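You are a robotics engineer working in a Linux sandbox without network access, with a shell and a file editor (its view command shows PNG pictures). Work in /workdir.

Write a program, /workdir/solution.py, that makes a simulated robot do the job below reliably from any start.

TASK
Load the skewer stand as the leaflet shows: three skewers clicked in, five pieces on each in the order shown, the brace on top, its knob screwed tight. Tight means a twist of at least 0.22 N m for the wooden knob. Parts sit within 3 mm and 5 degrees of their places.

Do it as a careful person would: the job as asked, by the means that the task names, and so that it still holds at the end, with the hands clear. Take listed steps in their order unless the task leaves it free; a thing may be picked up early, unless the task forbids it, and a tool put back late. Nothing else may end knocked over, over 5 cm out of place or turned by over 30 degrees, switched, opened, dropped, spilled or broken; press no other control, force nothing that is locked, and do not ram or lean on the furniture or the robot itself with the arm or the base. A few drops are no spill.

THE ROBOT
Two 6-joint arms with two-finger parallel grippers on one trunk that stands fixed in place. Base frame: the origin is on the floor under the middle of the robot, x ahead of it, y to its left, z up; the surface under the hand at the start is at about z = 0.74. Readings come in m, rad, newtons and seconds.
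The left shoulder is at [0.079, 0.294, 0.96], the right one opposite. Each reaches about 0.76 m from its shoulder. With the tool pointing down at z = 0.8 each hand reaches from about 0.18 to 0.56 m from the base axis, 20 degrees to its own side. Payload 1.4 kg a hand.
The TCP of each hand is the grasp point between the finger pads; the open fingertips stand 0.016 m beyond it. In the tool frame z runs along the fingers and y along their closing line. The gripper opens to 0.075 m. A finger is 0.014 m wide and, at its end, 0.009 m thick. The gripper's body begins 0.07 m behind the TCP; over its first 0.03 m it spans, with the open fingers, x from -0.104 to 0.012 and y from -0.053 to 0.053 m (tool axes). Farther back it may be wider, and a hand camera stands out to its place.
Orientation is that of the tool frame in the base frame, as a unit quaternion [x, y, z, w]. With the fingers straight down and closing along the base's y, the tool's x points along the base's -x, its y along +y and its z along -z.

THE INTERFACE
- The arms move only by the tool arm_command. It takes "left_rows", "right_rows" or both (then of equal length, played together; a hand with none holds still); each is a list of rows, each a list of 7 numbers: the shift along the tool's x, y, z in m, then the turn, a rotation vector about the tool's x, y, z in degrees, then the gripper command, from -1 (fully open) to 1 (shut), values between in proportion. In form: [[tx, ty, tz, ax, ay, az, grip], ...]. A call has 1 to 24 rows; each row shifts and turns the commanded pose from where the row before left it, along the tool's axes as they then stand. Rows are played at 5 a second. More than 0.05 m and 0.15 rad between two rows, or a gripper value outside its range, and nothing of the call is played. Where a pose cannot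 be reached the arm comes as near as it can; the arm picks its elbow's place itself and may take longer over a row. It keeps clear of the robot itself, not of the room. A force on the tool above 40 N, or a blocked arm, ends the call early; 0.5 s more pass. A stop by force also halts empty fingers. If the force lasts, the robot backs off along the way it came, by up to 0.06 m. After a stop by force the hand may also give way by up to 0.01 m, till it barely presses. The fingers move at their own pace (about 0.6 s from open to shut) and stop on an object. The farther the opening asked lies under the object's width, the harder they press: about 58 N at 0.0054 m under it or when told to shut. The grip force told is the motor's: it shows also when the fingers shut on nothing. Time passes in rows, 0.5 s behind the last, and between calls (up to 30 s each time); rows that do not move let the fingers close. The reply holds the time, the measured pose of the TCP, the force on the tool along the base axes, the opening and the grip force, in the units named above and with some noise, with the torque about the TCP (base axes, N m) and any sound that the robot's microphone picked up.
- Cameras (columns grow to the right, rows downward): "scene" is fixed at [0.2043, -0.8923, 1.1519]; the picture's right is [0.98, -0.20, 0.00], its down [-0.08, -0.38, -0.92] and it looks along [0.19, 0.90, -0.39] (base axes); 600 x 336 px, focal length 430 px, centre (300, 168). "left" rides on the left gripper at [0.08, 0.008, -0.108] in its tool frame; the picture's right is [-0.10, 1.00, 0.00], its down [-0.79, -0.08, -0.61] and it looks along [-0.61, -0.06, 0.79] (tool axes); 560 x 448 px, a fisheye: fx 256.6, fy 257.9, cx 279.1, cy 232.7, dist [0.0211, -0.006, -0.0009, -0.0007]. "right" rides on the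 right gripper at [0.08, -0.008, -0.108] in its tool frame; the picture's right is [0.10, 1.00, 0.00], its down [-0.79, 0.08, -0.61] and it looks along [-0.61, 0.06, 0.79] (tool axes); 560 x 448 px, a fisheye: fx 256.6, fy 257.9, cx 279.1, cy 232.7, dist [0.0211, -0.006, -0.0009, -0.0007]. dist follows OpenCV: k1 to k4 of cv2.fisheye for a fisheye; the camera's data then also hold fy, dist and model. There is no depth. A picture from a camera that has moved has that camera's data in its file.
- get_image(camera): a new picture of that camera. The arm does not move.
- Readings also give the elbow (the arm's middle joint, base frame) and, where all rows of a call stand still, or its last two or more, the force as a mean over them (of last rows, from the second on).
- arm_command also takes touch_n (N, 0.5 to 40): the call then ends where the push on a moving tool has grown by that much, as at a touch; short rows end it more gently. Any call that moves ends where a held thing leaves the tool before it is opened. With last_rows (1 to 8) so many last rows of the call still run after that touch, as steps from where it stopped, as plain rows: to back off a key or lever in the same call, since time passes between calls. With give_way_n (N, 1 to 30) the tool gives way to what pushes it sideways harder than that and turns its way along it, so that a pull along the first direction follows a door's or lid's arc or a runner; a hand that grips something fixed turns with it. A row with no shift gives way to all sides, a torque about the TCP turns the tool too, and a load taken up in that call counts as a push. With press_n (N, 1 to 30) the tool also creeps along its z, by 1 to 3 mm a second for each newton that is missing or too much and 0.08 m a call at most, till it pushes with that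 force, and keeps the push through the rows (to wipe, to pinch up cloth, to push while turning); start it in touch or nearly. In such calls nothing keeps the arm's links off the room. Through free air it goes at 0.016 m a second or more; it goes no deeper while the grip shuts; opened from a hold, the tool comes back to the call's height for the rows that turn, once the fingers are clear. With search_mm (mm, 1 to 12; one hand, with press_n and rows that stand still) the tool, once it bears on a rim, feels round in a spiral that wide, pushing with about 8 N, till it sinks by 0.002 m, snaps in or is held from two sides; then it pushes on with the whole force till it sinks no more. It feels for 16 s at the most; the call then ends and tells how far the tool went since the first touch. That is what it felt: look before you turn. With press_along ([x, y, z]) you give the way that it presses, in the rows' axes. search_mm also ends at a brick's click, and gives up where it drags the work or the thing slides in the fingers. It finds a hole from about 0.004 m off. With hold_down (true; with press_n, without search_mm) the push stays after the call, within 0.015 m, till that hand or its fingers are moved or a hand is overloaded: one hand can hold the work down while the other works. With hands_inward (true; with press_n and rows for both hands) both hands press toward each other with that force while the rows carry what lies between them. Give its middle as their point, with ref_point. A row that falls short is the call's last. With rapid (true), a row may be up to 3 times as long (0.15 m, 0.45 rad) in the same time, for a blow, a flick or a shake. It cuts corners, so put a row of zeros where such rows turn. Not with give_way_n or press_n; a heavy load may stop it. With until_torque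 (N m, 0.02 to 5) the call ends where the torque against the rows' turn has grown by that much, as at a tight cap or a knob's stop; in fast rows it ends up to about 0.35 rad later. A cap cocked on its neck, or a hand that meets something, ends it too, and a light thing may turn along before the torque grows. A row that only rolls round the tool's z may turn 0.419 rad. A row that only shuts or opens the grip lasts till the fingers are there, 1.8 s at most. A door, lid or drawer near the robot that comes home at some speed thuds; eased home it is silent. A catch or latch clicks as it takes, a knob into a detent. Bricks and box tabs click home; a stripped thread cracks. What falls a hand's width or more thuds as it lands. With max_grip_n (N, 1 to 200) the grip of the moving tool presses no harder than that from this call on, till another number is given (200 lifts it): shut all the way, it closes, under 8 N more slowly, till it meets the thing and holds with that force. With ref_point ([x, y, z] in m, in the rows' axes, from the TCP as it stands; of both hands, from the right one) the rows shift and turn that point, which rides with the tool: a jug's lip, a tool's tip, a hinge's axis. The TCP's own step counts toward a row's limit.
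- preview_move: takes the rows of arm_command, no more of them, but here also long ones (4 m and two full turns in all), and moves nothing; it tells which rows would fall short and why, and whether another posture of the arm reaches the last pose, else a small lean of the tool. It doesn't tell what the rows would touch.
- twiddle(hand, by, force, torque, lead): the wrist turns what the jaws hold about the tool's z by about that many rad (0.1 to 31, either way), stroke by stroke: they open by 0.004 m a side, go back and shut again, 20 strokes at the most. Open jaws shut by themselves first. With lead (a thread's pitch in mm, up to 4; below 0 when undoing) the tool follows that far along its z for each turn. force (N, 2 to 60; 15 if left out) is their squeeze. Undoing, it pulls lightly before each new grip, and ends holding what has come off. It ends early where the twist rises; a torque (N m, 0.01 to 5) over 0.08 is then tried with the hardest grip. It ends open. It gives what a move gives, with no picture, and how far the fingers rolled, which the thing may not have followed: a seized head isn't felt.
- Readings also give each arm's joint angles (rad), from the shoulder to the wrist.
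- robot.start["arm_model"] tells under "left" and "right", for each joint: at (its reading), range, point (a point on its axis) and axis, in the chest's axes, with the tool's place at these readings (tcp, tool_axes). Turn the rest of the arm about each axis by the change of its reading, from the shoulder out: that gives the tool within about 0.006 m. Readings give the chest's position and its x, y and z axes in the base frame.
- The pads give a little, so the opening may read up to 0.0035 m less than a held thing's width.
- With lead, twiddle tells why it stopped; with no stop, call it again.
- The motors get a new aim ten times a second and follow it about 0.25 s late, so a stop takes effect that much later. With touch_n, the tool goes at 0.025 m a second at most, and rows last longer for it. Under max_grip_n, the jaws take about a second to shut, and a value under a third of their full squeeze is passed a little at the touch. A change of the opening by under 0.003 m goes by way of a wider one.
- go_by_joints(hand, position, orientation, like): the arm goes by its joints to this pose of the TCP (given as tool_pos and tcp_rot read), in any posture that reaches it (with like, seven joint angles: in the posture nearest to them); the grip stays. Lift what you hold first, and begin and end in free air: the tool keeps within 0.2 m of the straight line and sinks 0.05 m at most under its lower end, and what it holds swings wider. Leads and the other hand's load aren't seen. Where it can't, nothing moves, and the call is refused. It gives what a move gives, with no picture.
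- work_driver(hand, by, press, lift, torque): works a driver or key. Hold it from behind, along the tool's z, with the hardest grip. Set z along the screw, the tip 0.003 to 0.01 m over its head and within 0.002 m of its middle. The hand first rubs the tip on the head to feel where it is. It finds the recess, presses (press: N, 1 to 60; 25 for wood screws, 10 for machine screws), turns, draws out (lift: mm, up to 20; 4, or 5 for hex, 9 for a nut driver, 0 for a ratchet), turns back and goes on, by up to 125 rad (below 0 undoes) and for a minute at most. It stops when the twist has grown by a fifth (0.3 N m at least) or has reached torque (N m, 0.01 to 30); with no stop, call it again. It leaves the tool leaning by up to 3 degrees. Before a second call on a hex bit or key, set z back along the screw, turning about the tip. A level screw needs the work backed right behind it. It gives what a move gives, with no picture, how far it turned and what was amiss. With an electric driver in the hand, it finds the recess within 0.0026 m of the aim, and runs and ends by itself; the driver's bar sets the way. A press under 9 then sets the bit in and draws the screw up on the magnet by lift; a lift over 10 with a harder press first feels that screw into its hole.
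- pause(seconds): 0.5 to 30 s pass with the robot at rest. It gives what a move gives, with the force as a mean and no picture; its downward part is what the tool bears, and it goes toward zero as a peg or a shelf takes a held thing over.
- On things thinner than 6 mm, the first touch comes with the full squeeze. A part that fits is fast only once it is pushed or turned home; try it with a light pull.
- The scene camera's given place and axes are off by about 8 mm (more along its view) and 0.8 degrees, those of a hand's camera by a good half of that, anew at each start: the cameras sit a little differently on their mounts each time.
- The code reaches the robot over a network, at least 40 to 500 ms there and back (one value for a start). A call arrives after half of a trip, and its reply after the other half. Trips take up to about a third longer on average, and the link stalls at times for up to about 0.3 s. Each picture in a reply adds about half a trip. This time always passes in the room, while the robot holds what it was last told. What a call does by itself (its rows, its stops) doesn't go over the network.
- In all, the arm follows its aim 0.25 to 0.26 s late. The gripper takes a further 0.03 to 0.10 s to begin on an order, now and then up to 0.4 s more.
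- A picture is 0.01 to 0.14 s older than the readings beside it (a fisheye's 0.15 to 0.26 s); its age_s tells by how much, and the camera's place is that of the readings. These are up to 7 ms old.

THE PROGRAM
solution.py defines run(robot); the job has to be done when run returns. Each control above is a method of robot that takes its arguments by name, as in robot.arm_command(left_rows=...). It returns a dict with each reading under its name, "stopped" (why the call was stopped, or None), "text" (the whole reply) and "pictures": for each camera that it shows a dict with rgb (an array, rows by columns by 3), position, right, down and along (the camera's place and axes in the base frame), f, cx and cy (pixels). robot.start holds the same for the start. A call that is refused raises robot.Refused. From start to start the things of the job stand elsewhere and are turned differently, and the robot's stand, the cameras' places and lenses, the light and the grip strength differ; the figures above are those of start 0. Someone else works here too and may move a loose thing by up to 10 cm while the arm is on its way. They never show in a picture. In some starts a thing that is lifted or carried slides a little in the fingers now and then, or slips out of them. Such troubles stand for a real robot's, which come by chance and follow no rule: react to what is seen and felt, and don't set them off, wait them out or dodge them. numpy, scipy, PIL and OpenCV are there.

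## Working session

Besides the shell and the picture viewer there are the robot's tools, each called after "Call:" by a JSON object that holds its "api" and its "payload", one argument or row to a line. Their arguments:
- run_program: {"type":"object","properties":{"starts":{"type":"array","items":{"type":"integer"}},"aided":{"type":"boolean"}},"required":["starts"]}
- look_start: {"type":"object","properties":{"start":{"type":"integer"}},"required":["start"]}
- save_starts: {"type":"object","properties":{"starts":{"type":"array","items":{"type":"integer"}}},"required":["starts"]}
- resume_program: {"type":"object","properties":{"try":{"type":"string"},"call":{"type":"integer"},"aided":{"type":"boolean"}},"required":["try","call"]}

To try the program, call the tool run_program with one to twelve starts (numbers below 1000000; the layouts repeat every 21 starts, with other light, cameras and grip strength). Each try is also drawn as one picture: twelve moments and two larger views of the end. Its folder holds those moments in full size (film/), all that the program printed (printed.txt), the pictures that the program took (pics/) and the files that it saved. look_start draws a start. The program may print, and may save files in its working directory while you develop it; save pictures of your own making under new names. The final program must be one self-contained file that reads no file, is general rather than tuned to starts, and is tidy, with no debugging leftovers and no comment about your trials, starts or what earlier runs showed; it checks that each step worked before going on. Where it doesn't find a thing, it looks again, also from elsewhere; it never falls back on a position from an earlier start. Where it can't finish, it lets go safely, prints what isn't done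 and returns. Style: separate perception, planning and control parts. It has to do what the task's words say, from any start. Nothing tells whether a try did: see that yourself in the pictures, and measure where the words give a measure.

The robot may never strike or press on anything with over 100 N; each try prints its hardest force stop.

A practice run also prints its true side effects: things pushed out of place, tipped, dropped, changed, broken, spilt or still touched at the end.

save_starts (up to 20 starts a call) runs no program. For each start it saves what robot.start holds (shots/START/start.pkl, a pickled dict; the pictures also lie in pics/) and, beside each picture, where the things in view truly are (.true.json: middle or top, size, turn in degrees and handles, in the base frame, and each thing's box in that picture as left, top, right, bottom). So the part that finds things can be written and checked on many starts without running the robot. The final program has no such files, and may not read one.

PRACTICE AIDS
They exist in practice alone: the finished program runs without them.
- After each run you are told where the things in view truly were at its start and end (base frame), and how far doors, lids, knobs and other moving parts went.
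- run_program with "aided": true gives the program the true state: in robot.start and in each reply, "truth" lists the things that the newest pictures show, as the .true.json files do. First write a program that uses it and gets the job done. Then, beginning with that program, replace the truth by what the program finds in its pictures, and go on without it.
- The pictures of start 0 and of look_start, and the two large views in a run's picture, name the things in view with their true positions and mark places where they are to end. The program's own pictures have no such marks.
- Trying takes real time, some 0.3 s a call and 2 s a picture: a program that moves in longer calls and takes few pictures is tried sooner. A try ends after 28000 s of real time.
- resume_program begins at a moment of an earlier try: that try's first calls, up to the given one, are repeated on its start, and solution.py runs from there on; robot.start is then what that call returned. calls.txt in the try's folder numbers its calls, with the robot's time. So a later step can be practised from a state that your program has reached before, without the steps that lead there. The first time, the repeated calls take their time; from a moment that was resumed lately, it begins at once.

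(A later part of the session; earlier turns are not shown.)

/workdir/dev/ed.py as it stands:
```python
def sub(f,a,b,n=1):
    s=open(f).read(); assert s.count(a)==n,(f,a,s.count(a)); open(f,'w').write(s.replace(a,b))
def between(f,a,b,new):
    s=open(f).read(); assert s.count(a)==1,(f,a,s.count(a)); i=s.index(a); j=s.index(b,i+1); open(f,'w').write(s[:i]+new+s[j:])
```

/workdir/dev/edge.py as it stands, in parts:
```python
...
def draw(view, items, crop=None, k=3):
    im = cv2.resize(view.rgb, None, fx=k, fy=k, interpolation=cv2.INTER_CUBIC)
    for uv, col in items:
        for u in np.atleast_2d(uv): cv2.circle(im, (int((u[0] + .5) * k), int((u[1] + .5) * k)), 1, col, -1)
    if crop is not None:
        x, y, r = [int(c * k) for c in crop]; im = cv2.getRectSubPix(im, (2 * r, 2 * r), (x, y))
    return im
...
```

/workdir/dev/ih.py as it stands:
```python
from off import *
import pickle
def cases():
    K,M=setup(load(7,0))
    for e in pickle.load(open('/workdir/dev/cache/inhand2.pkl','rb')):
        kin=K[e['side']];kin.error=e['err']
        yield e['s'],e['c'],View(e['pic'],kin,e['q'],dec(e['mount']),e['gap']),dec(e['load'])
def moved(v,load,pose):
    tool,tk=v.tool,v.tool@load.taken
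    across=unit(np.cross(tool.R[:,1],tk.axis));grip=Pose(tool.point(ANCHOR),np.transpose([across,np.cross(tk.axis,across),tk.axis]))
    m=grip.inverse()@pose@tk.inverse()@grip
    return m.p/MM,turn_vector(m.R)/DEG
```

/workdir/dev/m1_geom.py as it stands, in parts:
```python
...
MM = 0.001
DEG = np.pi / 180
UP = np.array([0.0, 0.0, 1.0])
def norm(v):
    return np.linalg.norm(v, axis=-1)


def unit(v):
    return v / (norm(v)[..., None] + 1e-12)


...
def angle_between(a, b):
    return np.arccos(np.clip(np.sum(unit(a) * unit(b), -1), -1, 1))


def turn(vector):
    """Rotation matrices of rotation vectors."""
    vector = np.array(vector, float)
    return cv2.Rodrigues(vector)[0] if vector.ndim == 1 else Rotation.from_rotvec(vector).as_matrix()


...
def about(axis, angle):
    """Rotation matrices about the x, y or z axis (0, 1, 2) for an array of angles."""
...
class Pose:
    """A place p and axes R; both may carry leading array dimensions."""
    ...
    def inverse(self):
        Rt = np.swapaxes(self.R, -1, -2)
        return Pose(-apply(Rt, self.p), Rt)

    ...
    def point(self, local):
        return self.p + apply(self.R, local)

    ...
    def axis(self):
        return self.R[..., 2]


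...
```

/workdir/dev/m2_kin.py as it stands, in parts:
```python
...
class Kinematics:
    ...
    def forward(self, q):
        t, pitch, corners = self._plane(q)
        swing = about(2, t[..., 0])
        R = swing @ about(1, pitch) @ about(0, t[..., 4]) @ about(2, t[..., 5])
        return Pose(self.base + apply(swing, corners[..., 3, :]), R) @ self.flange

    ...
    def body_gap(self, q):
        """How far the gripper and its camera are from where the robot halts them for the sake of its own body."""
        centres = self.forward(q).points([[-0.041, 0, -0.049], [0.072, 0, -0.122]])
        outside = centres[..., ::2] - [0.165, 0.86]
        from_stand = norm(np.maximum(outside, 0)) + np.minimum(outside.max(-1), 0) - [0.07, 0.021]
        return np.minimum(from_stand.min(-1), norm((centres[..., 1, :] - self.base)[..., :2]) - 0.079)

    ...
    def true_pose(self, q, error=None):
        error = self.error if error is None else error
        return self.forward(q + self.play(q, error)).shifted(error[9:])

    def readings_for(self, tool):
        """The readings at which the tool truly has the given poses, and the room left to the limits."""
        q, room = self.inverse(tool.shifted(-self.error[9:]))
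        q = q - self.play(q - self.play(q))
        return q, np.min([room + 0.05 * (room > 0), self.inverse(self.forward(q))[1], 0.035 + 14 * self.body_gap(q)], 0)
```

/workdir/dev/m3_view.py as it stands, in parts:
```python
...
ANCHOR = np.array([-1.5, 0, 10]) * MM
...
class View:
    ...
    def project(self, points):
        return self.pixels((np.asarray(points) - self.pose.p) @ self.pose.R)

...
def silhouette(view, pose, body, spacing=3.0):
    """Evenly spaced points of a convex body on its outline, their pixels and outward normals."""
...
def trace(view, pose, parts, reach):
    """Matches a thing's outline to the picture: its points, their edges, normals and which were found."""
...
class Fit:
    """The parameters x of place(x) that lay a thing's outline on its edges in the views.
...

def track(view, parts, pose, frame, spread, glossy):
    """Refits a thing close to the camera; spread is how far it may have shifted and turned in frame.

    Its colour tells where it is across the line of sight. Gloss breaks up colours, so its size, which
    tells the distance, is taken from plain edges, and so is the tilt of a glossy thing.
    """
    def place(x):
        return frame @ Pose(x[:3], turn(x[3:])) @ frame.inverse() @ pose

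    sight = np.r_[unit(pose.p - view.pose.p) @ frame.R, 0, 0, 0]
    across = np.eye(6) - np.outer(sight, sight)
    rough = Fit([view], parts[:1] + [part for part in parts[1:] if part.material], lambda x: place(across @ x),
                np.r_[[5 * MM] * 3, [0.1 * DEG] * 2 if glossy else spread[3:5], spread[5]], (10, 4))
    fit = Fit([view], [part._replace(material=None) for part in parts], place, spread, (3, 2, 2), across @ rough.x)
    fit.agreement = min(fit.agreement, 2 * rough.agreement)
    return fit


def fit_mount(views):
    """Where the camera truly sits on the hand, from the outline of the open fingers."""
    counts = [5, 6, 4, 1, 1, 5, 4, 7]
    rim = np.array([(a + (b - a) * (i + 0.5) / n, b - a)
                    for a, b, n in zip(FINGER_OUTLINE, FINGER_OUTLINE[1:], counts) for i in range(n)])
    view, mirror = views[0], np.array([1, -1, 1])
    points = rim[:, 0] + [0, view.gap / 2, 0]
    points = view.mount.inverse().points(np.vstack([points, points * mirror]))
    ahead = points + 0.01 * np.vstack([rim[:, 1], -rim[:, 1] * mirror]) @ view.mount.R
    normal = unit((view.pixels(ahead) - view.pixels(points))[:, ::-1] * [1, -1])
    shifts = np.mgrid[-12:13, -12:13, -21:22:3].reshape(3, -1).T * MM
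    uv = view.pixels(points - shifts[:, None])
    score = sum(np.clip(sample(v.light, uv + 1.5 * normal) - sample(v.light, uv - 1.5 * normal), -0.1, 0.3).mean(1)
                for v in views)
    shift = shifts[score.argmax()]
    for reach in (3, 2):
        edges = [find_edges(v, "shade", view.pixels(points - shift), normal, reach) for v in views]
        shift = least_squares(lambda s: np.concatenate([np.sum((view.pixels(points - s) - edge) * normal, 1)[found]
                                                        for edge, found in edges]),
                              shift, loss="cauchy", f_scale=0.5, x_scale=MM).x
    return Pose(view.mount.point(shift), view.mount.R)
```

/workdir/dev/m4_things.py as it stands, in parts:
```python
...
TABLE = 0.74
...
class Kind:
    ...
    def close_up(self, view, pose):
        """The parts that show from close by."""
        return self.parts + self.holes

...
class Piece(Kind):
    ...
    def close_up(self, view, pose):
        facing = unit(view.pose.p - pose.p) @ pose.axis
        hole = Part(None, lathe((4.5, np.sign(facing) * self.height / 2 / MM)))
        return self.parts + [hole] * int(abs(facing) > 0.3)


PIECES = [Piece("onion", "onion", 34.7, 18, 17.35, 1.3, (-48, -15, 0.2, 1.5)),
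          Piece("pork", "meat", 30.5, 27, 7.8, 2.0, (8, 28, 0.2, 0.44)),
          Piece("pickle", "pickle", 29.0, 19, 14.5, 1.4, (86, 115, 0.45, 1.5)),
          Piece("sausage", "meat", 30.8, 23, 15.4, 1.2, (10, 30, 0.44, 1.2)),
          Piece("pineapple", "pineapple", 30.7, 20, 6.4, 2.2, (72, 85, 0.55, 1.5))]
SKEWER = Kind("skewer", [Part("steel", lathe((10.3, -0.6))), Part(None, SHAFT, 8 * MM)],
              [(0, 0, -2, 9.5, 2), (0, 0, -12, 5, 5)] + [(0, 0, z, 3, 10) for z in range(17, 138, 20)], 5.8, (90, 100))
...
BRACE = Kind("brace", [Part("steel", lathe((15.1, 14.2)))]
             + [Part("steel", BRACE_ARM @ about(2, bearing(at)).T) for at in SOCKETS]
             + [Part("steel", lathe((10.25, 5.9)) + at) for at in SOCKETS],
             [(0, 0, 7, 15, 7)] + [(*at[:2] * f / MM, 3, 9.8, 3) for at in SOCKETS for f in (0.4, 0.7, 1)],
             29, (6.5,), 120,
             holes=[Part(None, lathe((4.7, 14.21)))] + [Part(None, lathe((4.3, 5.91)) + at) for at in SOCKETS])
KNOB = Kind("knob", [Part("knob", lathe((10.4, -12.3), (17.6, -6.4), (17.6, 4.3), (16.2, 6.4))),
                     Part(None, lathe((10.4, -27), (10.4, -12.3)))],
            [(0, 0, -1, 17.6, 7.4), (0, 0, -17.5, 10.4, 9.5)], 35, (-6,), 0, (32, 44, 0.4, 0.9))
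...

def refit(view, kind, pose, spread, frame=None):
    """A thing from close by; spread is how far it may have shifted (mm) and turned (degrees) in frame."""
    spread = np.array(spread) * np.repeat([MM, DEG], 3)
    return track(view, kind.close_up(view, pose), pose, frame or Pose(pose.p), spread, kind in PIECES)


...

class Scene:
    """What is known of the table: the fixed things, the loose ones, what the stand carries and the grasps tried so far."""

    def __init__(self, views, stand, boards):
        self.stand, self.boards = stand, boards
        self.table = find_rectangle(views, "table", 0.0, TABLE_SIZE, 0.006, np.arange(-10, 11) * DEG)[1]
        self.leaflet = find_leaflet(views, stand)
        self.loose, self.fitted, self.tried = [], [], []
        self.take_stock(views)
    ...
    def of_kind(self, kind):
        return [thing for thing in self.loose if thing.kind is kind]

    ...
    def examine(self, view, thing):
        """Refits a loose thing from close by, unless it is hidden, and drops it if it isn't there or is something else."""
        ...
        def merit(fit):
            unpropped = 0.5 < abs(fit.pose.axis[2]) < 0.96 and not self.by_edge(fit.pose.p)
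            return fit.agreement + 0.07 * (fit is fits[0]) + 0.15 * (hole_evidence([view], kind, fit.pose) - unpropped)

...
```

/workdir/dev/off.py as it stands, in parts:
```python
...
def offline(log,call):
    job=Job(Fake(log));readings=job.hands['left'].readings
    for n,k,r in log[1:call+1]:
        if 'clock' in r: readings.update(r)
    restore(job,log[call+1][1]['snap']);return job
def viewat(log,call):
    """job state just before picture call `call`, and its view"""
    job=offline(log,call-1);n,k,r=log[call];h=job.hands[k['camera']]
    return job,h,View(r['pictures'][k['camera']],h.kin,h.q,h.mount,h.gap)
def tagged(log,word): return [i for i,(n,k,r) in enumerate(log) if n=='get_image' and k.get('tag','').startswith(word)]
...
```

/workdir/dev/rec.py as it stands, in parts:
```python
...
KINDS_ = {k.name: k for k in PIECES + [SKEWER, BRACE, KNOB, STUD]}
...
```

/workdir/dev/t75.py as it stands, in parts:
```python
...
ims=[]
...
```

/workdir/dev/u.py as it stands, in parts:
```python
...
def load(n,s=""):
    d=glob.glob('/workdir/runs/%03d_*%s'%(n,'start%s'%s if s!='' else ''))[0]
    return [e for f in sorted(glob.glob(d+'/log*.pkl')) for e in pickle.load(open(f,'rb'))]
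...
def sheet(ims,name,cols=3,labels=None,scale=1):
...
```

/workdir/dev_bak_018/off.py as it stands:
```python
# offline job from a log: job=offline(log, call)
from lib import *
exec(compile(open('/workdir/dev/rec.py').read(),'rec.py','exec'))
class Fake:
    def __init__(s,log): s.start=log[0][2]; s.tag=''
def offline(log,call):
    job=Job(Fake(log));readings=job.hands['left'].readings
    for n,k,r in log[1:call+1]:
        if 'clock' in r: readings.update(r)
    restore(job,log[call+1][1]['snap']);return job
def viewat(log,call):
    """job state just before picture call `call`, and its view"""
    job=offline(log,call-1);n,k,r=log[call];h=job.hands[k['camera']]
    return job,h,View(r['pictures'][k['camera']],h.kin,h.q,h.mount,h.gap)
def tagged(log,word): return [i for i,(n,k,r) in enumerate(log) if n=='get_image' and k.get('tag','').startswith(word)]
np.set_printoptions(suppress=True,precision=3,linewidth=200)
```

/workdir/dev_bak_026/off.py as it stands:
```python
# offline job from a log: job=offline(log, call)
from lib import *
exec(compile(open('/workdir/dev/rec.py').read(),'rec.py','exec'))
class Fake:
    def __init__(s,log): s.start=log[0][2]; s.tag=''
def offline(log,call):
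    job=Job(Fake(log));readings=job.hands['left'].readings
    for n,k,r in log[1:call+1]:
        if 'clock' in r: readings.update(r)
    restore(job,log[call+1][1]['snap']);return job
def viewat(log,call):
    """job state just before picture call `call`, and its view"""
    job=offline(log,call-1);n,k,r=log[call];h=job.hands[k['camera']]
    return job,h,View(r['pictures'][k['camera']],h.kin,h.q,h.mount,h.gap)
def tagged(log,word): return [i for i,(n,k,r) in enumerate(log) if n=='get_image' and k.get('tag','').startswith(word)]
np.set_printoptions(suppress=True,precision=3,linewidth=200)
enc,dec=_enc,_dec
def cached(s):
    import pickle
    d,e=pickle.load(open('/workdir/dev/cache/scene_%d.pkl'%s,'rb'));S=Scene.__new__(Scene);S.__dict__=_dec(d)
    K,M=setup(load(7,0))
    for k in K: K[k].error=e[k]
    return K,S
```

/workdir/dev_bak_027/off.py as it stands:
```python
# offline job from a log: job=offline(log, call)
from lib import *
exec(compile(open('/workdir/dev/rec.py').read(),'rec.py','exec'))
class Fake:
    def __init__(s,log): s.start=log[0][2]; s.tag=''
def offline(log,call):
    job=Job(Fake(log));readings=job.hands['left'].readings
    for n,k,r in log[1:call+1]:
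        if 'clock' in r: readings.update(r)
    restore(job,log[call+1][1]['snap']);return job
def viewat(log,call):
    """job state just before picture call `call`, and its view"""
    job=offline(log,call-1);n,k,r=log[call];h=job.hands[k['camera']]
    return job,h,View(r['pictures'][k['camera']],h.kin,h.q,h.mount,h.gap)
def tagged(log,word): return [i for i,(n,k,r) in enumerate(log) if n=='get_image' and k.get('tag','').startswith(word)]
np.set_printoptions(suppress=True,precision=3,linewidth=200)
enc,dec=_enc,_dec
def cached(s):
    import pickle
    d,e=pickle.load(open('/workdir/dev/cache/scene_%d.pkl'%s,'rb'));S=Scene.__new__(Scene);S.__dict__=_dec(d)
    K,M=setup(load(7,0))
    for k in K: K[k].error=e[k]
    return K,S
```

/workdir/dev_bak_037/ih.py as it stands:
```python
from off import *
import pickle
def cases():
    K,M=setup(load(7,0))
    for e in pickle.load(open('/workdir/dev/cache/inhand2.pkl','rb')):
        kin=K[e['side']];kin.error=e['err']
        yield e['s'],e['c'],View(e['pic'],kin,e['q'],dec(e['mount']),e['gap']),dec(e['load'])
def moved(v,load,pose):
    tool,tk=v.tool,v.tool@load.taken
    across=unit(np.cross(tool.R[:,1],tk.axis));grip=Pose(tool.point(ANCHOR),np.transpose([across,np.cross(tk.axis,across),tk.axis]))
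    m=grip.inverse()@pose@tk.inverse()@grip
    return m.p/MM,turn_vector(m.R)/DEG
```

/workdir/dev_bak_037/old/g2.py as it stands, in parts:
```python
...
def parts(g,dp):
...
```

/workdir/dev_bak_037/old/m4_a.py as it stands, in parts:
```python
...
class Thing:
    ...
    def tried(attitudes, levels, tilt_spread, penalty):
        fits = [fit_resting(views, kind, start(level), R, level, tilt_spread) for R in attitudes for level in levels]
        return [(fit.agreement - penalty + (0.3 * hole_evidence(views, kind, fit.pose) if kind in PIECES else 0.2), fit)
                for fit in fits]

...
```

```bash
cd /workdir/dev; cat > t87.py <<'EOF'
# dump examine / at / shows results for regression comparison
from off import *
import sys,pickle,io,contextlib
out={}
for s in (222,223,226,227,228,229):
    L=load(37,s)
    for c in tagged(L,'hover'):
        job,h,v=viewat(L,c);S=job.scene
        name=L[c][1]['tag'].split()[1]
        if name=='stud': continue
        if L[c-1][1].get('tag')!=L[c][1]['tag'] or True:
            g=S.tried[-1];th=min(S.of_kind(KINDS_[name]),key=lambda t:norm(t.pose.p-g.p),default=None)
            if th is None: continue
            with contextlib.redirect_stdout(io.StringIO()): S.examine(v,th)
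            out[s,c]=(name,th in S.loose,th.pose.p,th.pose.axis)
pickle.dump(out,open('cache/ex_%s.pkl'%sys.argv[1],'wb'));print(len(out))
EOF
time python3 t87.py old; cat lib.py | head -30
```

```text
127
import glob as _g
for _f in sorted(_g.glob('/workdir/dev/m[0-9]*.py')): exec(compile(open(_f).read(),_f,'exec'))
from u import *
import time
np.set_printoptions(suppress=True,precision=3,linewidth=200)
def setup(log):
    st=log[0][2];K={s:Kinematics(st['arm_model'][s],np.array(st['chest position'])) for s in ('left','right')};M={}
    for s in K:
        M[s]=Pose(st[s+'_tool_pos'],Rotation.from_quat(st[s+'_tcp_rot']).as_matrix()).inverse()@camera_pose(st['pictures'][s])
    return K,M
def mkview(p,K,M):
    s=p['side'];q=np.array(p['state'][s+'_joint angles'])[K[s].joints]
    v=View(p,K[s],q,M[s],p['state'][s+'_finger_gap']);v.side=s;v.tag=p.get('tag');v.truth=p.get('truth');return v
def draw(view, items, crop=None, k=2):
    im = cv2.resize(view.image.astype(np.uint8), None, fx=k, fy=k, interpolation=cv2.INTER_CUBIC)
    for uv, col in items:
        for u in np.atleast_2d(uv):
            if np.all(np.abs(u)<5000): cv2.circle(im, (int((u[0] + .5) * k), int((u[1] + .5) * k)), 1 if k>1 else 0, col, -1)
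    if crop is not None:
        x, y, r = [int(c * k) for c in crop]; im = cv2.getRectSubPix(im, (2 * r, 2 * r), (x, y))
    else: im=im[:350*k]
    return im
def overlay(v,pose,parts,reach=2):
    P,e,n,ok=trace(v,pose,parts,reach)
    return [(v.project(pose.points(P)),(0,255,255)),(e[ok],(255,0,0))]
def calibrated(log,n=99):
    K,M=setup(log);P=pics(log)
    for sd in K:
        V=[mkview(p,K,M) for p in P[:n] if p['side']==sd and p['state'][sd+'_finger_gap']>0.07]
        if V: M[sd]=fit_mount(V[:6])
real	0m15.405s
user	0m14.643s
sys	0m0.741s
```

```bash
cd /workdir/dev; cat > /tmp/e.py <<'EOF'
from ed import *
between('m3_view.py','def track(view','def fit_mount','''def track(view, parts, pose, frame, spread, glossy, roughly):
    """Refits a thing close to the camera; spread is how far it may have shifted and turned in frame.

    Its colour tells roughly where it is across the line of sight. Gloss breaks up colours, so its size, which
    tells the distance, is taken from plain edges, and so is the tilt of a glossy thing. The fit's merit
    also counts how much of the outline lies where the colour ends.
    """
    def place(x):
        return frame @ Pose(x[:3], turn(x[3:])) @ frame.inverse() @ pose

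    coloured, start = parts[:1] + [part for part in parts[1:] if part.material], 0.0
    if roughly:
        sight = np.r_[unit(pose.p - view.pose.p) @ frame.R, 0, 0, 0]
        across = np.eye(6) - np.outer(sight, sight)
        start = across @ Fit([view], coloured, lambda x: place(across @ x),
                             np.r_[[5 * MM] * 3, [0.1 * DEG] * 2 if glossy else spread[3:5], spread[5]], (10, 4)).x
    fit = Fit([view], [part._replace(material=None) for part in parts], place, spread, (4, 3, 2, 2)[roughly:], start)
    found = trace(view, fit.pose, coloured, 2)[3]
    bordered = found.sum() / max(len(found), 12)
    fit.agreement, fit.merit = min(fit.agreement, 1.6 * bordered), fit.agreement + 0.3 * bordered
    return fit


''')
between('m4_things.py','def refit(view','class Scene','''def refit(view, kind, pose, spread, frame=None, roughly=True):
    """A thing from close by; spread is how far it may have shifted (mm) and turned (degrees) in frame."""
    spread = np.array(spread) * np.repeat([MM, DEG], 3)
    return track(view, kind.close_up(view, pose), pose, frame or Pose(pose.p), spread, kind in PIECES, roughly)


def fit_in_hand(view, load):
    """How a thing sits in the jaws: mostly as it was taken, but it may have slid down or pivoted."""
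    kind, tool, taken = load.kind, view.tool, view.tool @ load.taken
    across = unit(np.cross(tool.R[:, 1], taken.axis))
    grip = Pose(tool.point(ANCHOR), np.transpose([across, np.cross(taken.axis, across), taken.axis]))

    def moved(pivot=0, drop=0, twist=0):
        return grip @ Pose(-drop * MM * UP, about(1, pivot * DEG) @ about(2, twist * DEG)) @ grip.inverse() @ taken

    def merit(fit):
        shift = (fit.pose @ taken.inverse()).point(grip.p) - grip.p
        return fit.merit - 12 * norm(shift) - 0.004 / DEG * angle_between(fit.pose.axis, taken.axis)

    firm = (1.8, 1.5, 3, 3, 4, 6)
    if kind is SKEWER:
        firm = (1.2, 1, 1.5, 2, 3, 1) if load.bumped else (1.2, 1, 5, 2, 0.7, 1)
    fits = [refit(view, kind, taken, firm, grip, roughly=False)]
    fits += [refit(view, kind, moved(twist=twist), firm, grip) for twist in ((0, -11, 11, -22, 22) if kind is BRACE else (0,))]
    if kind.skin or max(fit.agreement for fit in fits) < 0.62:
        starts = [tool @ load.pose, moved(drop=8), moved(drop=16), *map(moved, (-26, -12, 12, 26))]
        fits += [refit(view, kind, start, (3, 1.5, 5, 3, 8, 10), grip) for start in starts]
    return max(fits, key=merit)


''')
sub('m4_things.py','''            return fit.agreement + 0.07 * (fit is fits[0])''','''            return fit.merit + 0.07 * (fit is fits[0])''')
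EOF
python3 /tmp/e.py; cat ed.py; sed -n '/^def track/,/^def fit_mount/p' m3_view.py | tail -8; python3 t87.py new; cat > t88.py <<'EOF'
import pickle,numpy as np
a,b=(pickle.load(open('cache/ex_%s.pkl'%n,'rb')) for n in ('old','new'))
for k in a:
    d=np.linalg.norm(a[k][2]-b[k][2])*1000;t=np.degrees(np.arccos(np.clip(abs(a[k][3]@b[k][3]),0,1)))
    if d>2 or t>5 or a[k][1]!=b[k][1]: print(k,a[k][0],a[k][1],b[k][1],'%.1f %.0f'%(d,t),'tilt %.0f -> %.0f'%tuple(np.degrees(np.arccos(abs(x[k][3][2]))) for x in (a,b)))
EOF
python3 t88.py; cat > t89.py <<'EOF'
from ih import *
import collections
by=collections.defaultdict(list);t0=time.time()
for s,c,v,load in cases():
    f=fit_in_hand(v,load);d,t=moved(v,load,f.pose);by[load.kind.name].append(f.agreement)
    if load.kind in(SKEWER,BRACE,KNOB) and (norm(d)>3.5 or abs(t[1])>3 or f.agreement<0.55): print(s,c,load.kind.name,'B'*load.bumped,'hold %.0f'%(np.arcsin(load.taken.axis[0])/DEG),d.round(1),t.round(0),'%.2f'%f.agreement)
for k,v in by.items(): print(k,np.percentile(v,[0,10,50]).round(2))
print(time.time()-t0)
EOF
python3 t89.py
```

```text
def sub(f,a,b,n=1):
    s=open(f).read(); assert s.count(a)==n,(f,a,s.count(a)); open(f,'w').write(s.replace(a,b))
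def between(f,a,b,new):
    s=open(f).read(); assert s.count(a)==1,(f,a,s.count(a)); i=s.index(a); j=s.index(b,i+1); open(f,'w').write(s[:i]+new+s[j:])
    rough = Fit([view], parts[:1] + [part for part in parts[1:] if part.material], lambda x: place(across @ x),
                np.r_[[5 * MM] * 3, [0.1 * DEG] * 2 if glossy else spread[3:5], spread[5]], (10, 4))
    fit = Fit([view], [part._replace(material=None) for part in parts], place, spread, (3, 2, 2), across @ rough.x)
    fit.agreement = min(fit.agreement, 2 * rough.agreement)
    return fit


def fit_mount(views):
127
229 62 skewer  hold -25 [-0.9  0.4  3.8] [ 0.  0. -0.] 0.81
229 65 skewer  hold -25 [-1.   0.3  3.8] [ 0.  0. -0.] 0.81
229 454 knob  hold -36 [-6.7 -0.2  4.2] [-1. -4. -1.] 0.62
229 458 knob  hold -36 [-8.1 -0.2  5.3] [-2. -3. -4.] 0.67
228 41 skewer  hold -19 [-0.2  0.5 -0.3] [-0. -0.  0.] 0.50
228 497 knob  hold -38 [ 2.8  0.8 -1.6] [-3. 23.  3.] 0.71
228 499 knob  hold -38 [-1.6 -0.4  1.2] [ 0.  4. -1.] 0.60
227 45 skewer  hold -19 [-0.5  0.3  2.7] [0. 0. 0.] 0.49
222 84 skewer B hold -19 [-0.2  0.  -0.4] [-0.  4. -0.] 0.87
222 477 brace  hold -17 [-1.8  0.5  0.5] [-2.  3.  1.] 0.63
226 58 skewer  hold -11 [-0.2  0.7 -0.4] [-0. -0.  0.] 0.54
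226 78 skewer  hold -9 [ -0.2  -0.1 -12.5] [ 1.  1. -0.] 0.80
226 86 skewer  hold -9 [ -0.3  -0.2 -11.8] [ 1.  1. -0.] 0.74
223 53 skewer  hold -11 [-0.2  0.4 -5.6] [0. 0. 0.] 0.75
223 56 skewer  hold -11 [-0.3  0.3 -5.5] [0. 0. 0.] 0.80
223 76 skewer  hold -10 [ 0.5  1.1 -9.6] [ 0. -1. -5.] 0.65
skewer [0.49 0.56 0.8 ]
onion [0.52 0.67 0.82]
pork [0.59 0.64 0.75]
pickle [0.68 0.73 0.83]
sausage [0.64 0.71 0.81]
pineapple [0.63 0.69 0.85]
brace [0.63 0.65 0.7 ]
knob [0.6  0.63 0.75]
11.592267274856567Traceback (most recent call last):
  File "/tmp/e.py", line 1, in <module>
    from ed import *
ModuleNotFoundError: No module named 'ed'
```

```bash
cd /workdir/dev; PYTHONPATH=. python3 /tmp/e.py; python3 t87.py new; python3 t88.py; python3 t89.py
```

```text
127
(222, 113) onion True True 2.0 0 tilt 0 -> 0
229 62 skewer  hold -25 [-0.9  0.4  3.8] [ 0.  0. -0.] 0.81
229 65 skewer  hold -25 [-1.   0.3  3.8] [ 0.  0. -0.] 0.81
229 454 knob  hold -36 [0.1 0.1 0.3] [-1. -1. -2.] 0.53
229 458 knob  hold -36 [0.  0.2 0.3] [-2.  0. -1.] 0.52
228 35 skewer  hold -19 [-0.5  0.4  0.3] [0. 0. 0.] 0.53
228 41 skewer  hold -19 [-0.2  0.5 -0.3] [-0. -0.  0.] 0.42
228 499 knob  hold -38 [-0.9  0.3 -0.1] [-1. -1. -1.] 0.34
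227 45 skewer  hold -19 [-0.5  0.3  2.7] [0. 0. 0.] 0.45
227 47 skewer  hold -19 [-0.6  0.2  2.8] [0. 0. 0.] 0.45
222 84 skewer B hold -19 [-0.2  0.  -0.4] [-0.  4. -0.] 0.87
226 54 skewer  hold -11 [-0.2  0.7 -0.4] [ 0. -0.  0.] 0.45
226 58 skewer  hold -11 [-0.2  0.7 -0.4] [-0. -0.  0.] 0.51
226 78 skewer  hold -9 [ -0.2  -0.1 -12.5] [ 1.  1. -0.] 0.77
226 86 skewer  hold -9 [ -0.3  -0.2 -11.8] [ 1.  1. -0.] 0.63
223 53 skewer  hold -11 [-0.2  0.4 -5.6] [0. 0. 0.] 0.76
223 56 skewer  hold -11 [-0.3  0.3 -5.5] [0. 0. 0.] 0.80
223 76 skewer  hold -10 [ 0.2  1.  -4.3] [-0.  0. -7.] 0.49
223 92 skewer B hold -9 [-1.4 -0.2  1.5] [ 0. -0. -1.] 0.49
skewer [0.42 0.48 0.77]
onion [0.6  0.77 0.84]
pork [0.63 0.72 0.82]
pickle [0.73 0.77 0.86]
sausage [0.75 0.78 0.85]
pineapple [0.65 0.78 0.86]
brace [0.65 0.65 0.7 ]
knob [0.34 0.52 0.77]
32.218916177749634
```

```bash
cd /workdir/dev; sed -i 's/1.6 \* bordered/2 * bordered/' m3_view.py; sed -n '/^\[6[0-9] /,/^\[10[0-9] /p' ../runs/037_start223/printed.txt | grep -vE "aim|stand" | cut -c1-150 | head -50; cat > t84.py <<'EOF'
from ih import *
import sys
want=eval(sys.argv[1]);ims=[];lab=[]
for s,c,v,load in cases():
    if (s,c) in want:
        f=fit_in_hand(v,load);tk=v.tool@load.taken;k=load.kind
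        items=[(silhouette(v,tk,p.body)[1],(0,255,255)) for p in k.close_up(v,tk)[:1]]+[(silhouette(v,f.pose,p.body)[1],(255,0,0)) for p in k.close_up(v,f.pose)]
        v.image=255*(v.image/255)**0.7
        ims.append(draw(v,items,(*v.project(f.pose.p),50 if k is not SKEWER else 35),4 if k is not SKEWER else 6));lab.append('%d %d %.2f gap %.1f'%(s,c,f.agreement,v.gap/MM))
sheet(ims,'a',4,lab)
EOF
python3 t84.py "[(223,76),(223,92),(228,41),(226,78)]"
```

```text
[67 108s] skewer right [ 446.24 -381.93  774.5 ] to [ 297.05 -117.63  770.5 ] cost 0.05 tilt 10 hold 10
    ways ['0: 0.75']
    examine [-3.01 -1.83 -0.17] tilt 0 agree 0.75
    at [ 2.14 -0.08  1.4 ] [-0.21 -0.11  0.09] agree 0.86 short [-1.2  -0.57 -0.29]
    gap 4.9 held [-0.84 -1.23 -0.36]
    in hand [-0.42  1.    9.81] [ 0.06 -0.96 -4.66] agree 0.65
    miss [1.34 0.65] height 11.7 lean 0.9
    dipped 1.9 off [-0.29 -0.45] F [1.1 0.8 6. ]
    > 79 stopped in row 4 (right hand): the force on the tool changed by as much as was asked; the commanded pose now l
    lowered 1.4 of 28.0 off [-3.82 -4.7 ] F [-0.2 -0.6 -1.3] gap 4.8
    > 80 stopped in row 3 (right hand): the force on the tool changed by as much as was asked; the commanded pose now l
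    lowered 1.6 of 28.0 off [-4.62 -4.44] F [0.3 0.5 0.5] gap 4.8
    in hand [ 0.03 -0.08 -0.03] [-0.13  0.14  0.01] agree 0.59
    miss [3.56 2.4 ] height 5.5 lean 1.1
    in hand [ 0.04 -0.09 -0.11] [-0.07 -0.02  0.  ] agree 0.66
    miss [-0.34  0.22] height 5.9 lean 1.7
    dipped 2.4 off [-1.33 -0.92] F [0.  0.1 6.1]
    > 87 stopped in row 4 (right hand): the force on the tool changed by as much as was asked; the commanded pose now l
    lowered 1.7 of 28.0 off [-4.85 -3.93] F [ 0.5  0.4 -0.6] gap 4.8
    > 88 stopped in row 3 (right hand): the force on the tool changed by as much as was asked; the commanded pose now l
    lowered 1.8 of 28.0 off [-5.88 -4.9 ] F [-0.5 -0.9  0.5] gap 4.8
    in hand [ 0.25 -0.03 -0.25] [-0.13  0.3   0.02] agree 0.70
    miss [7.61 7.62] height 5.1 lean 0.8
    in hand [-0.33  0.03  1.8 ] [ 0.23 -1.22 -5.91] agree 0.69
    miss [ 0.4  -1.58] height 3.9 lean 1.2
    dipped 4.2 off [-1.5  -1.03] F [-0.1 -0.2  4.7]
    lowered 5.2 of 28.0 off [-0.88 -0.54] F [-0.5 -0.5 15.8] gap 4.8
    > 101 heard: snap
    lowered 19.8 of 28.0 off [0.71 1.88] F [ 1.3 -0.8  8.2] gap 4.8
    shows [-0.37  0.04 -0.21] [-0.18  0.21  0.05] agree 0.76
[104 162s] onion right [249.38 149.4  760.77] to [ 393.17 -172.86  855.5 ] cost 1.31 tilt 10 hold 10
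```

View /workdir/v/a.png

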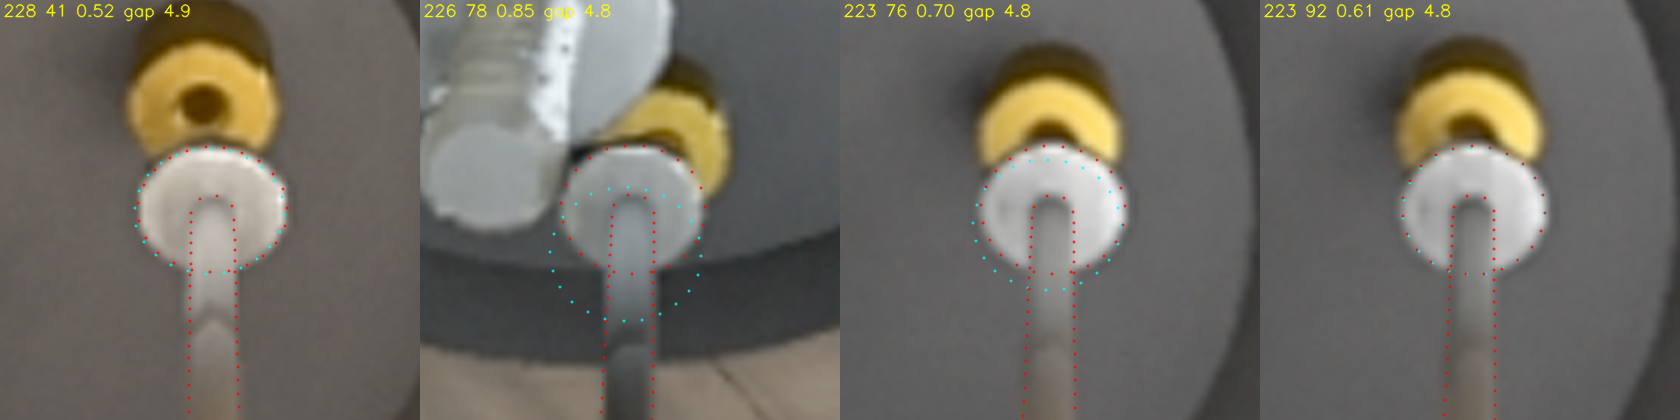

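```bash
cd /workdir; grep -E "thread:|pulled" -A0 runs/*/printed.txt | sed 's/runs.//;s/printed.txt://' | grep -v '^--' | cut -c1-130; grep -nE -B8 -A12 "pulled" runs/037_start229/printed.txt | cut -c1-140 | tail -32
```

```text
018_start7/    thread: below mouth 5.1 then 4.8 [-1.6 -1.9 -0.1]
020_start44/    thread: below mouth -0.1 then 5.3 [-1.6 -1.9 -1.6]
020_start56/    thread: below mouth 1.0 then 4.9 [-1.1 -2.2 -1.1]
031_start57/    thread: below mouth 1.4 then 4.9 [-0.5 -1.   0.8]
031_start62/    thread: below mouth 2.7 then 5.2 [-0.8 -0.4 -1.2]
033_start211/    thread: below mouth 5.7 then 5.6 [-0.5 -1.2 -1.6]
033_start213/    thread: below mouth 5.2 then 5.6 [-0.9  0.6 -2.3]
033_start218/    thread: below mouth 3.7 then 5.8 [1.  2.  1.5]
034_start215/    thread: below mouth 4.3 then 5.3 [-0.3 -1.1  0. ]
034_start216/    thread: below mouth 5.4 then 5.7 [2.9 1.4 2.9]
034_start220/    thread: below mouth 5.2 then 4.8 [-2.  -1.8  0.8]
034_start221/    thread: below mouth 3.5 then 3.8 [-0.3 -1.5 -0.4]
034_start221/    pulled 13.1 [-1.  -0.2 -1.8]
034_start221/    thread: below mouth 3.9 then 5.3 [-0.3 -1.4 -1.4]
034_start46/    thread: below mouth -3.4 then 1.2 [-1.1 -2.5  0.3]
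034_start46/    thread: below mouth 2.4 then 4.5 [-2.6 -1.  -2.4]
037_start222/    thread: below mouth 3.0 then 5.1 [-0.4 -1.3 -0.5]
037_start226/    thread: below mouth 2.7 then 5.5 [-0.3 -0.1 -1.2]
037_start227/    thread: below mouth 0.7 then 3.0 [ 0.6 -2.  -2.5]
037_start227/    pulled 1.7 [ 0.8 -0.3 -4.2]
037_start228/    thread: below mouth 2.7 then 5.5 [-0.9 -1.6 -0.3]
037_start229/    thread: below mouth -3.6 then -4.7 [-1.3 -2.2  2.6]
037_start229/    pulled 1.9 [-1.2 -0.8 -1.7]
408-      aim [1.31 1.71] twist 0.0 height 13.8
409-      aim [-1.07  0.21] twist 0.0 height 14.6
410-      aim [2.9  1.26] twist 0.0 height 11.2
411-      aim [0.81 0.82] twist 0.0 height 11.6
412-      aim [-1.35 -0.56] twist 0.0 height 12.1
413-      aim [-0.18 -0.04] twist 0.0 height 11.8
414-    dipped -3.6 off [0.13 0.44] F [-1.2 -0.9  3.2]
415-    thread: below mouth -3.6 then -4.7 [-1.3 -2.2  2.6]
416:    pulled 1.9 [-1.2 -0.8 -1.7]
417-    > 468 heard: thud
418-    stand [ 3.54 -0.85  3.84] [-0.07 -0.55  0.32] agree 0.59
419-    shows 0.0005143295
420-Setback with the knob: it didn't stay in its place
421-    follow stand [-0.4   0.35  0.  ] [0.44, 0.33, 0.32, 0.34, 0.44, 0.44, 0.43, 0.33, 0.32, 0.32, 0.32]
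422-search 496 12 {'skewer': 0, 'onion': 0, 'pork': 0, 'pickle': 0, 'sausage': 0, 'pineapple': 0, 'brace': 0, 'knob': 0}
423-Setback with the knob: it isn't to be seen
424-    follow stand [-0.27 -0.12 -0.  ] [0.38, 0.26, 0.27, 0.28, 0.36, 0.38, 0.38, 0.28, 0.28, 0.28, 0.27]
425-search 521 12 {'skewer': 0, 'onion': 0, 'pork': 0, 'pickle': 0, 'sausage': 0, 'pineapple': 0, 'brace': 0, 'knob': 0}
426-Setback with the knob: it isn't to be seen
427-    follow stand [-1.1   0.32 -0.  ] [0.43, 0.3, 0.31, 0.35, 0.43, 0.43, 0.43, 0.32, 0.31, 0.3, 0.29]
428-search 545 11 {'skewer': 0, 'onion': 0, 'pork': 0, 'pickle': 0, 'sausage': 0, 'pineapple': 0, 'brace': 0, 'knob': 0}
```

```bash
cd /workdir/dev; cat > /tmp/a.py <<'EOF'
from off import *
for s,cs in ((229,range(463,470)),(227,None)):
    L=load(37,s)
    if cs is None:
        c=tagged(L,'done knob')[0];cs=range(c-7,c)
    for c in cs:
        n,k,r=L[c]
        if 'follow' in k:
            side,q0,lead0,doubt,goals,q1,lead1=k['follow'];job=offline(L,c);h=job.hands[side];kin=h.kin
            z=lambda q:(kin.true_pose(q).p[2]-TABLE)/MM
            print(s,c,'z from %.1f (aim %.1f) goal %.1f -> %.1f (aim %.1f)'%(z(q0),z(q0+lead0),z(goals[-1]),z(q1),z(q1+lead1)),'q',q1.round(2),'room %.2f'%kin.readings_for(kin.true_pose(q1))[1],r[side+'_contact_force'],r['stopped'],len(k[side+'_rows']))
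        else: print(s,c,n,k.get('tag'))
EOF
PYTHONPATH=. python3 /tmp/a.py
```

```text
Traceback (most recent call last):
  File "/tmp/a.py", line 1, in <module>
    from off import *
  File "/workdir/dev/off.py", line 2, in <module>
    from lib import *
  File "/workdir/dev/lib.py", line 2, in <module>
    for _f in sorted(_g.glob('/workdir/dev/m[0-9]*.py')): exec(compile(open(_f).read(),_f,'exec'))
                                                          ~~~~^^^^^^^^^^^^^^^^^^^^^^^^^^^^^^^^^^^^
  File "/workdir/dev/m1_geom.py", line 11, in <module>
    import cv2
ModuleNotFoundError: No module named 'cv2'
```

```bash
cd /workdir/dev; cp /tmp/a.py _a.py; python3 _a.py
```

```text
229 463 z from 225.3 (aim 226.1) goal 224.9 -> 225.0 (aim 224.5) q [ 0.43  0.52  1.28  0.94  1.1  -0.78] room 0.54 [0.0, 0.0, -0.9] None 2
229 464 z from 225.0 (aim 224.5) goal 207.2 -> 216.8 (aim 202.8) q [ 0.43  0.53  1.28  0.94  1.1  -0.78] room 0.55 [-1.2, -0.9, 3.2] None 4
229 465 z from 216.8 (aim 202.8) goal 205.2 -> 218.0 (aim 203.8) q [0.62 0.59 1.19 1.06 2.12 1.18] room 0.46 [-1.3, -2.2, 2.6] None 19
229 466 z from 218.0 (aim 203.8) goal 229.0 -> 219.9 (aim 219.9) q [0.61 0.61 1.16 1.09 2.12 1.18] room 0.43 [-1.2, -0.8, -1.7] None 3
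229 467 z from 219.9 (aim 219.9) goal 218.9 -> 218.7 (aim 216.1) q [0.61 0.61 1.16 1.09 2.12 1.18] room 0.43 [1.7, 0.3, 3.4] None 2
229 468 arm_command over knob
229 469 z from 218.7 (aim 216.1) goal 251.3 -> 250.1 (aim 259.3) q [0.66 0.6  1.05 1.24 2.12 1.23] room 0.29 [-0.2, -0.4, 0.3] None 5
227 510 z from 236.3 (aim 235.5) goal 235.9 -> 236.5 (aim 235.5) q [ 0.42  0.42  1.39  0.83  1.1  -0.76] room 0.67 [0.2, 0.7, -1.0] None 2
227 511 z from 236.5 (aim 235.5) goal 219.6 -> 224.9 (aim 215.3) q [ 0.42  0.44  1.4   0.83  1.1  -0.76] room 0.67 [-0.1, 0.0, 0.1] None 4
227 512 z from 224.9 (aim 215.3) goal 217.5 -> 222.3 (aim 216.3) q [0.68 0.56 1.22 1.09 2.19 1.25] room 0.44 [0.6, -2.0, -2.5] None 19
227 513 z from 222.3 (aim 216.3) goal 233.3 -> 224.1 (aim 228.1) q [0.68 0.58 1.17 1.14 2.19 1.25] room 0.39 [0.8, -0.3, -4.2] None 3
227 514 z from 224.1 (aim 228.1) goal 223.1 -> 223.3 (aim 220.4) q [0.68 0.58 1.17 1.13 2.19 1.25] room 0.39 [1.6, 1.3, 1.3] None 2
227 515 arm_command over knob
227 516 z from 223.4 (aim 220.4) goal 255.5 -> 254.2 (aim 251.3) q [0.74 0.58 1.04 1.29 2.2  1.31] room 0.24 [-0.8, -1.4, -1.6] None 5
```

```bash
cd /workdir/dev; cat > _a.py <<'EOF'
from off import *
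L=load(37,229);print(L[466][2]['text'][:700]);print(np.round(L[466][1][L[466][1]['follow'][0]+'_rows'],4))
EOF
python3 _a.py; grep -h "out of reach\|would meet" ../runs/03[3-7]*/printed.txt | sed 's/^ *> [0-9]* //' | cut -c1-110 | sed 's/[0-9.]\+/N/g' | sort | uniq -c | sort -rn | head
```

```text
clock: 690.7
left_tool_pos: [0.2699, 0.354, 0.9897]
left_tcp_rot: [-0.017, 0.999, -0.021, -0.031]
left_contact_force: [0.7, -1.1, 0.2]
left_moment: [-0.02, -0.02, -0.01]
left_finger_gap: 0.0476
left_grip_force: 0.0
left_joint angles: [-0.234, 0.017, 0.0, 1.784, 1.412, 1.543, -0.201]
left_elbow: [0.0851, 0.3043, 1.2244]
right_tool_pos: [0.4763, -0.0699, 0.9568]
right_tcp_rot: [0.302, 0.905, -0.06, 0.295]
right_contact_force: [-1.2, -0.8, -1.7]
right_moment: [0.0, -0.02, -0.03]
right_finger_gap: 0.0334
right_grip_force: 51.1
right_joint angles: [0.614, 0.606, 0.0, 1.157, 1.093, 2.119, 1.18]
right_elbow: [0.202, -0.202, 1.1789]
right joints allow a turn about the tool's z of: [0.873, -3.316]
ch
[[-0.015  0.003 -0.004 -0.545 -1.779  0.681  1.   ]
 [-0.002  0.    -0.003 -0.    -0.     0.     1.   ]
 [ 0.     0.     0.     0.     0.     0.     1.   ]]
     13 left hand out of reach, approached as far as the arm can: row N (row N: the arm would meet the robot's body; s
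     13 Setback with the pickle: out of reach
      2 Setback with the sausage: out of reach
      1 Setback with the onion: out of reach
```

```bash
cd /workdir; grep -nE "left the tool|slipped|didn't stay|thud" runs/0[23]*/printed.txt | sed 's/runs.//;s/printed.txt://' | cut -c1-150; ls runs | tr '\n' ' '; cat dev/t47.py
```

```text
020_start53/159:    > 173 heard: thud
020_start53/160:    > 173 stopped in row 13 (left hand): the held thing left the tool; the commanded pose is now the measured one
020_start53/161:Setback with the pork: it slipped out of the jaws
027_start46/122:    > 127 heard: thud
027_start60/233:Setback with the pork: it didn't stay in its place
031_start46/412:Setback with the brace: it slipped out of the jaws
031_start57/294:    > 305 stopped in row 10 (left hand): the held thing left the tool; the commanded pose is now the measured one
031_start57/295:Setback with the sausage: it slipped out of the jaws
031_start62/183:    > 218 heard: thud
033_start46/374:    > 422 stopped in row 8 (right hand): the held thing left the tool; the commanded pose is now the measured one
033_start46/375:Setback with the brace: it slipped out of the jaws
033_start46/408:    > 485 stopped in row 8 (right hand): the held thing left the tool; the commanded pose is now the measured one
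033_start46/409:Setback with the knob: it slipped out of the jaws
034_start216/127:    > 139 stopped in row 9 (left hand): the held thing left the tool; the commanded pose is now the measured one
034_start216/128:Setback with the onion: it slipped out of the jaws
034_start46/443:    > 489 heard: thud
037_start226/132:    > 146 heard: thud
037_start226/394:Setback with the pineapple: it didn't stay in its place
037_start227/363:    > 403 heard: thud
037_start227/364:    > 403 stopped in row 11 (left hand): the held thing left the tool; the commanded pose is now the measured one
037_start227/365:Setback with the pineapple: it slipped out of the jaws
037_start228/220:    > 254 heard: thud
037_start229/417:    > 468 heard: thud
037_start229/420:Setback with the knob: it didn't stay in its place
002_start20 004_start0 005_start0 006_start0 006_start6 007_start0 007_start2 007_start7 008_start11 008_start14 009_start0 010_start0 011_start0 012_start0 012_start7 013_start0 014_start0 015_start0 016_start0 017_start0 018_start0 018_start7 019_start7 020_start44 020_start53 020_start56 021_start44 022_start44 023_start44 024_start44 025_start44 026_start44 027_start46 027_start57 027_start60 027_start62 031_start46 031_start57 031_start62 032_start0 033_start211 033_start213 033_start218 033_start46 034_start215 034_start216 034_start219 034_start220 034_start221 034_start46 035_start211 035_start221 036_start221 037_start222 037_start223 037_start226 037_start227 037_start228 037_start229 # planner feasibility for a piece that fell in / near the tray
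from off import *
import sys
rng=np.random.default_rng(int(sys.argv[2]));K,S0=cached(int(sys.argv[1]));print(S0.stand.p)
res=[]
for trial in range(int(sys.argv[3])):
    K,S=cached(int(sys.argv[1]));layer=rng.integers(5);kind=PIECES[layer]
    for k in [SKEWER]+PIECES[:layer]:
        S.fitted+=[Thing(k,Pose(at)) for at in S.seats(k)];S.loose=[t for t in S.loose if t.kind is not k]
    seats=S.seats(kind);skip=rng.integers(3);S.fitted+=[Thing(kind,Pose(at)) for i,at in enumerate(seats) if i!=skip];S.loose=[t for t in S.loose if t.kind is not kind]
    lying=rng.random()<0.5
    while True:
        xy=SOCKETS[skip]+np.r_[rng.normal(0,0.04,2),0]
        if norm(xy)<0.083 and norm(xy)>0.023 and norm(xy-SOCKETS).min()>0.028: break
    R=about(2,rng.uniform(0,6.28))@about(1,np.pi/2*lying);p=S.stand.point(xy)+(TRAY-lowest(kind,R))*UP
    S.loose.append(Thing(kind,Pose(p,R)));t=time.time();tr=next_transfer(K,S,kind)
    print(kind.name,'lying' if lying else 'flat','r %.0f az %.0f sock %.0f'%(norm(xy)/MM,bearing(p-S.stand.p)/DEG,norm(xy-SOCKETS).min()/MM),tr and (tr.side,tr.thing.kind.name,round(tr.cost,1),'stand' if tr.goal.seat else 'table'),'%.0fs'%(time.time()-t),flush=True)
```

```bash
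cd /workdir/dev; cat > _a.py <<'EOF'
from off import *
for s in (222,223):
    L=load(37,s);seen=0
    for c,(n,k,r) in enumerate(L):
        if 'out of reach' in r.get('text','') and 'follow' in k:
            side,q0,lead0,doubt,goals,q1,lead1=k['follow'];kin=offline(L,c).hands[side].kin
            seen+=1
            if seen>3: continue
            print(s,c,[l for l in r['text'].splitlines() if 'out of reach' in l][0][:400])
            for nm,q in (('from',q0),('goal',goals[-1]),('end',q1)):
                T=kin.forward(q);print('  ',nm,q.round(2),'gap %.4f'%kin.body_gap(q),'tcp',T.p,'cam',T.point([0.072,0,-0.122]),'grip',T.point([-0.041,0,-0.049]),'base',kin.base)
EOF
python3 _a.py; grep -nE -B6 "Setback.*out of reach" ../runs/037_start222/printed.txt | cut -c1-150; cat x_prev.py | head -40
```

```text
223 346 left hand out of reach, approached as far as the arm can: row 7 (row 7: the arm would meet the robot's body; short by 0.009 m and 0.017 rad)
   from [-0.22 -0.01  1.78  1.33  1.55 -0.21] gap 0.0840 tcp [0.29  0.358 0.993] cam [0.212 0.359 1.111] grip [0.328 0.359 1.044] base [0.06  0.3   0.919]
   goal [0.49 0.01 2.57 0.59 1.68 0.1 ] gap 0.0029 tcp [0.201 0.241 0.81 ] cam [0.132 0.255 0.933] grip [0.238 0.22  0.858] base [0.06  0.3   0.919]
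   end [0.43 0.01 2.5  0.65 1.67 0.07] gap 0.0187 tcp [0.217 0.243 0.822] cam [0.147 0.256 0.944] grip [0.255 0.224 0.87 ] base [0.06  0.3   0.919]
223 347 left hand out of reach, approached as far as the arm can: row 1 (row 1: the arm would meet the robot's body; short by 0.014 m and 0.017 rad)
   from [0.43 0.01 2.5  0.65 1.67 0.07] gap 0.0187 tcp [0.217 0.243 0.822] cam [0.147 0.256 0.944] grip [0.255 0.224 0.87 ] base [0.06  0.3   0.919]
   goal [0.49 0.01 2.57 0.59 1.68 0.1 ] gap 0.0029 tcp [0.201 0.241 0.81 ] cam [0.132 0.255 0.933] grip [0.238 0.22  0.858] base [0.06  0.3   0.919]
   end [0.43 0.01 2.5  0.65 1.67 0.07] gap 0.0179 tcp [0.216 0.243 0.822] cam [0.147 0.256 0.945] grip [0.254 0.224 0.87 ] base [0.06  0.3   0.919]
223 348 left hand out of reach, approached as far as the arm can: row 1 (row 1: the arm would meet the robot's body; short by 0.012 m and 0.035 rad)
   from [0.43 0.01 2.5  0.65 1.67 0.07] gap 0.0179 tcp [0.216 0.243 0.822] cam [0.147 0.256 0.945] grip [0.254 0.224 0.87 ] base [0.06  0.3   0.919]
   goal [0.49 0.01 2.57 0.59 1.68 0.1 ] gap 0.0029 tcp [0.201 0.241 0.81 ] cam [0.132 0.255 0.933] grip [0.238 0.22  0.858] base [0.06  0.3   0.919]
   end [0.43 0.01 2.5  0.65 1.67 0.07] gap 0.0174 tcp [0.215 0.244 0.821] cam [0.146 0.257 0.944] grip [0.253 0.225 0.869] base [0.06  0.3   0.919]
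115-    stand [2.54 1.11 2.35] [ 0.56 -0.69 -0.15] agree 0.81
116-    miss [ 0.48 -3.51] height 21.9 lean 19.8
117-      aim [0.36 0.96] twist 0.0 height 9.9
118-    in hand [ 2.94 -0.82 -6.02] [ 2.69  1.26 -7.57] agree 0.62
119-    stand [1.51 1.69 1.99] [ 0.62 -0.53 -0.04] agree 0.75
120-    miss [-0.27 -0.09] height 14.1 lean 14.8
121:Setback with the onion: out of reach
--
317-    stand [-0.07 -1.91  1.71] [-0.73  0.31  0.19] agree 0.88
318-    miss [10.7  2.1] height 3.0 lean 14.3
319-      aim [ 0.58 -0.9 ] twist 0.0 height 3.0
320-    in hand [ 7.23 -0.12 -7.75] [-1.56 -8.63  5.75] agree 0.64
321-    stand [-1.33 -3.12  2.73] [-0.72  0.32  0.04] agree 0.88
322-    miss [-8.12 -2.73] height 13.6 lean 17.7
323:Setback with the sausage: out of reach
324-    in hand [ 1.26 -0.4  -2.13] [-2.05 -5.42  4.9 ] agree 0.74
325-    set down [ 2.13 -3.31 -3.64]
326:Setback with the sausage: out of reach
def main(robot):
    job=Job(robot);h=job.hands['left'];kin=h.kin;rng=np.random.default_rng(1);out=[]
    P0=Pose(h.read('tool_pos'),Rotation.from_quat(h.read('tcp_rot')).as_matrix());t0=time.time()
    while len(out)<1100:
        p=np.array([rng.uniform(0.17,0.33),rng.uniform(-0.30,0.45),rng.choice([rng.uniform(0.75,0.82),rng.uniform(0.82,0.97)],p=[0.7,0.3])])
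        T=Pose(p,leaning(bearing(p-kin.base)+rng.uniform(-2.1,2.1),rng.uniform(-45,55)*DEG))
        q,room=kin.inverse(T)
        if room<0.05: continue
        mid,room2=kin.inverse(P0.toward(T,np.linspace(0,1,12)))
        if room2.min()<0.02: continue
        s=P0.inverse()@T
        r=robot._r.preview_move(left_rows=[[*map(float,np.r_[s.p,turn_vector(s.R)/DEG]),-1.0]])
        out.append((q,r['text']))
        if len(out)<6: print(q,r['text'])
    pickle.dump(out,open('prev.pkl','wb'));print(time.time()-t0)
```

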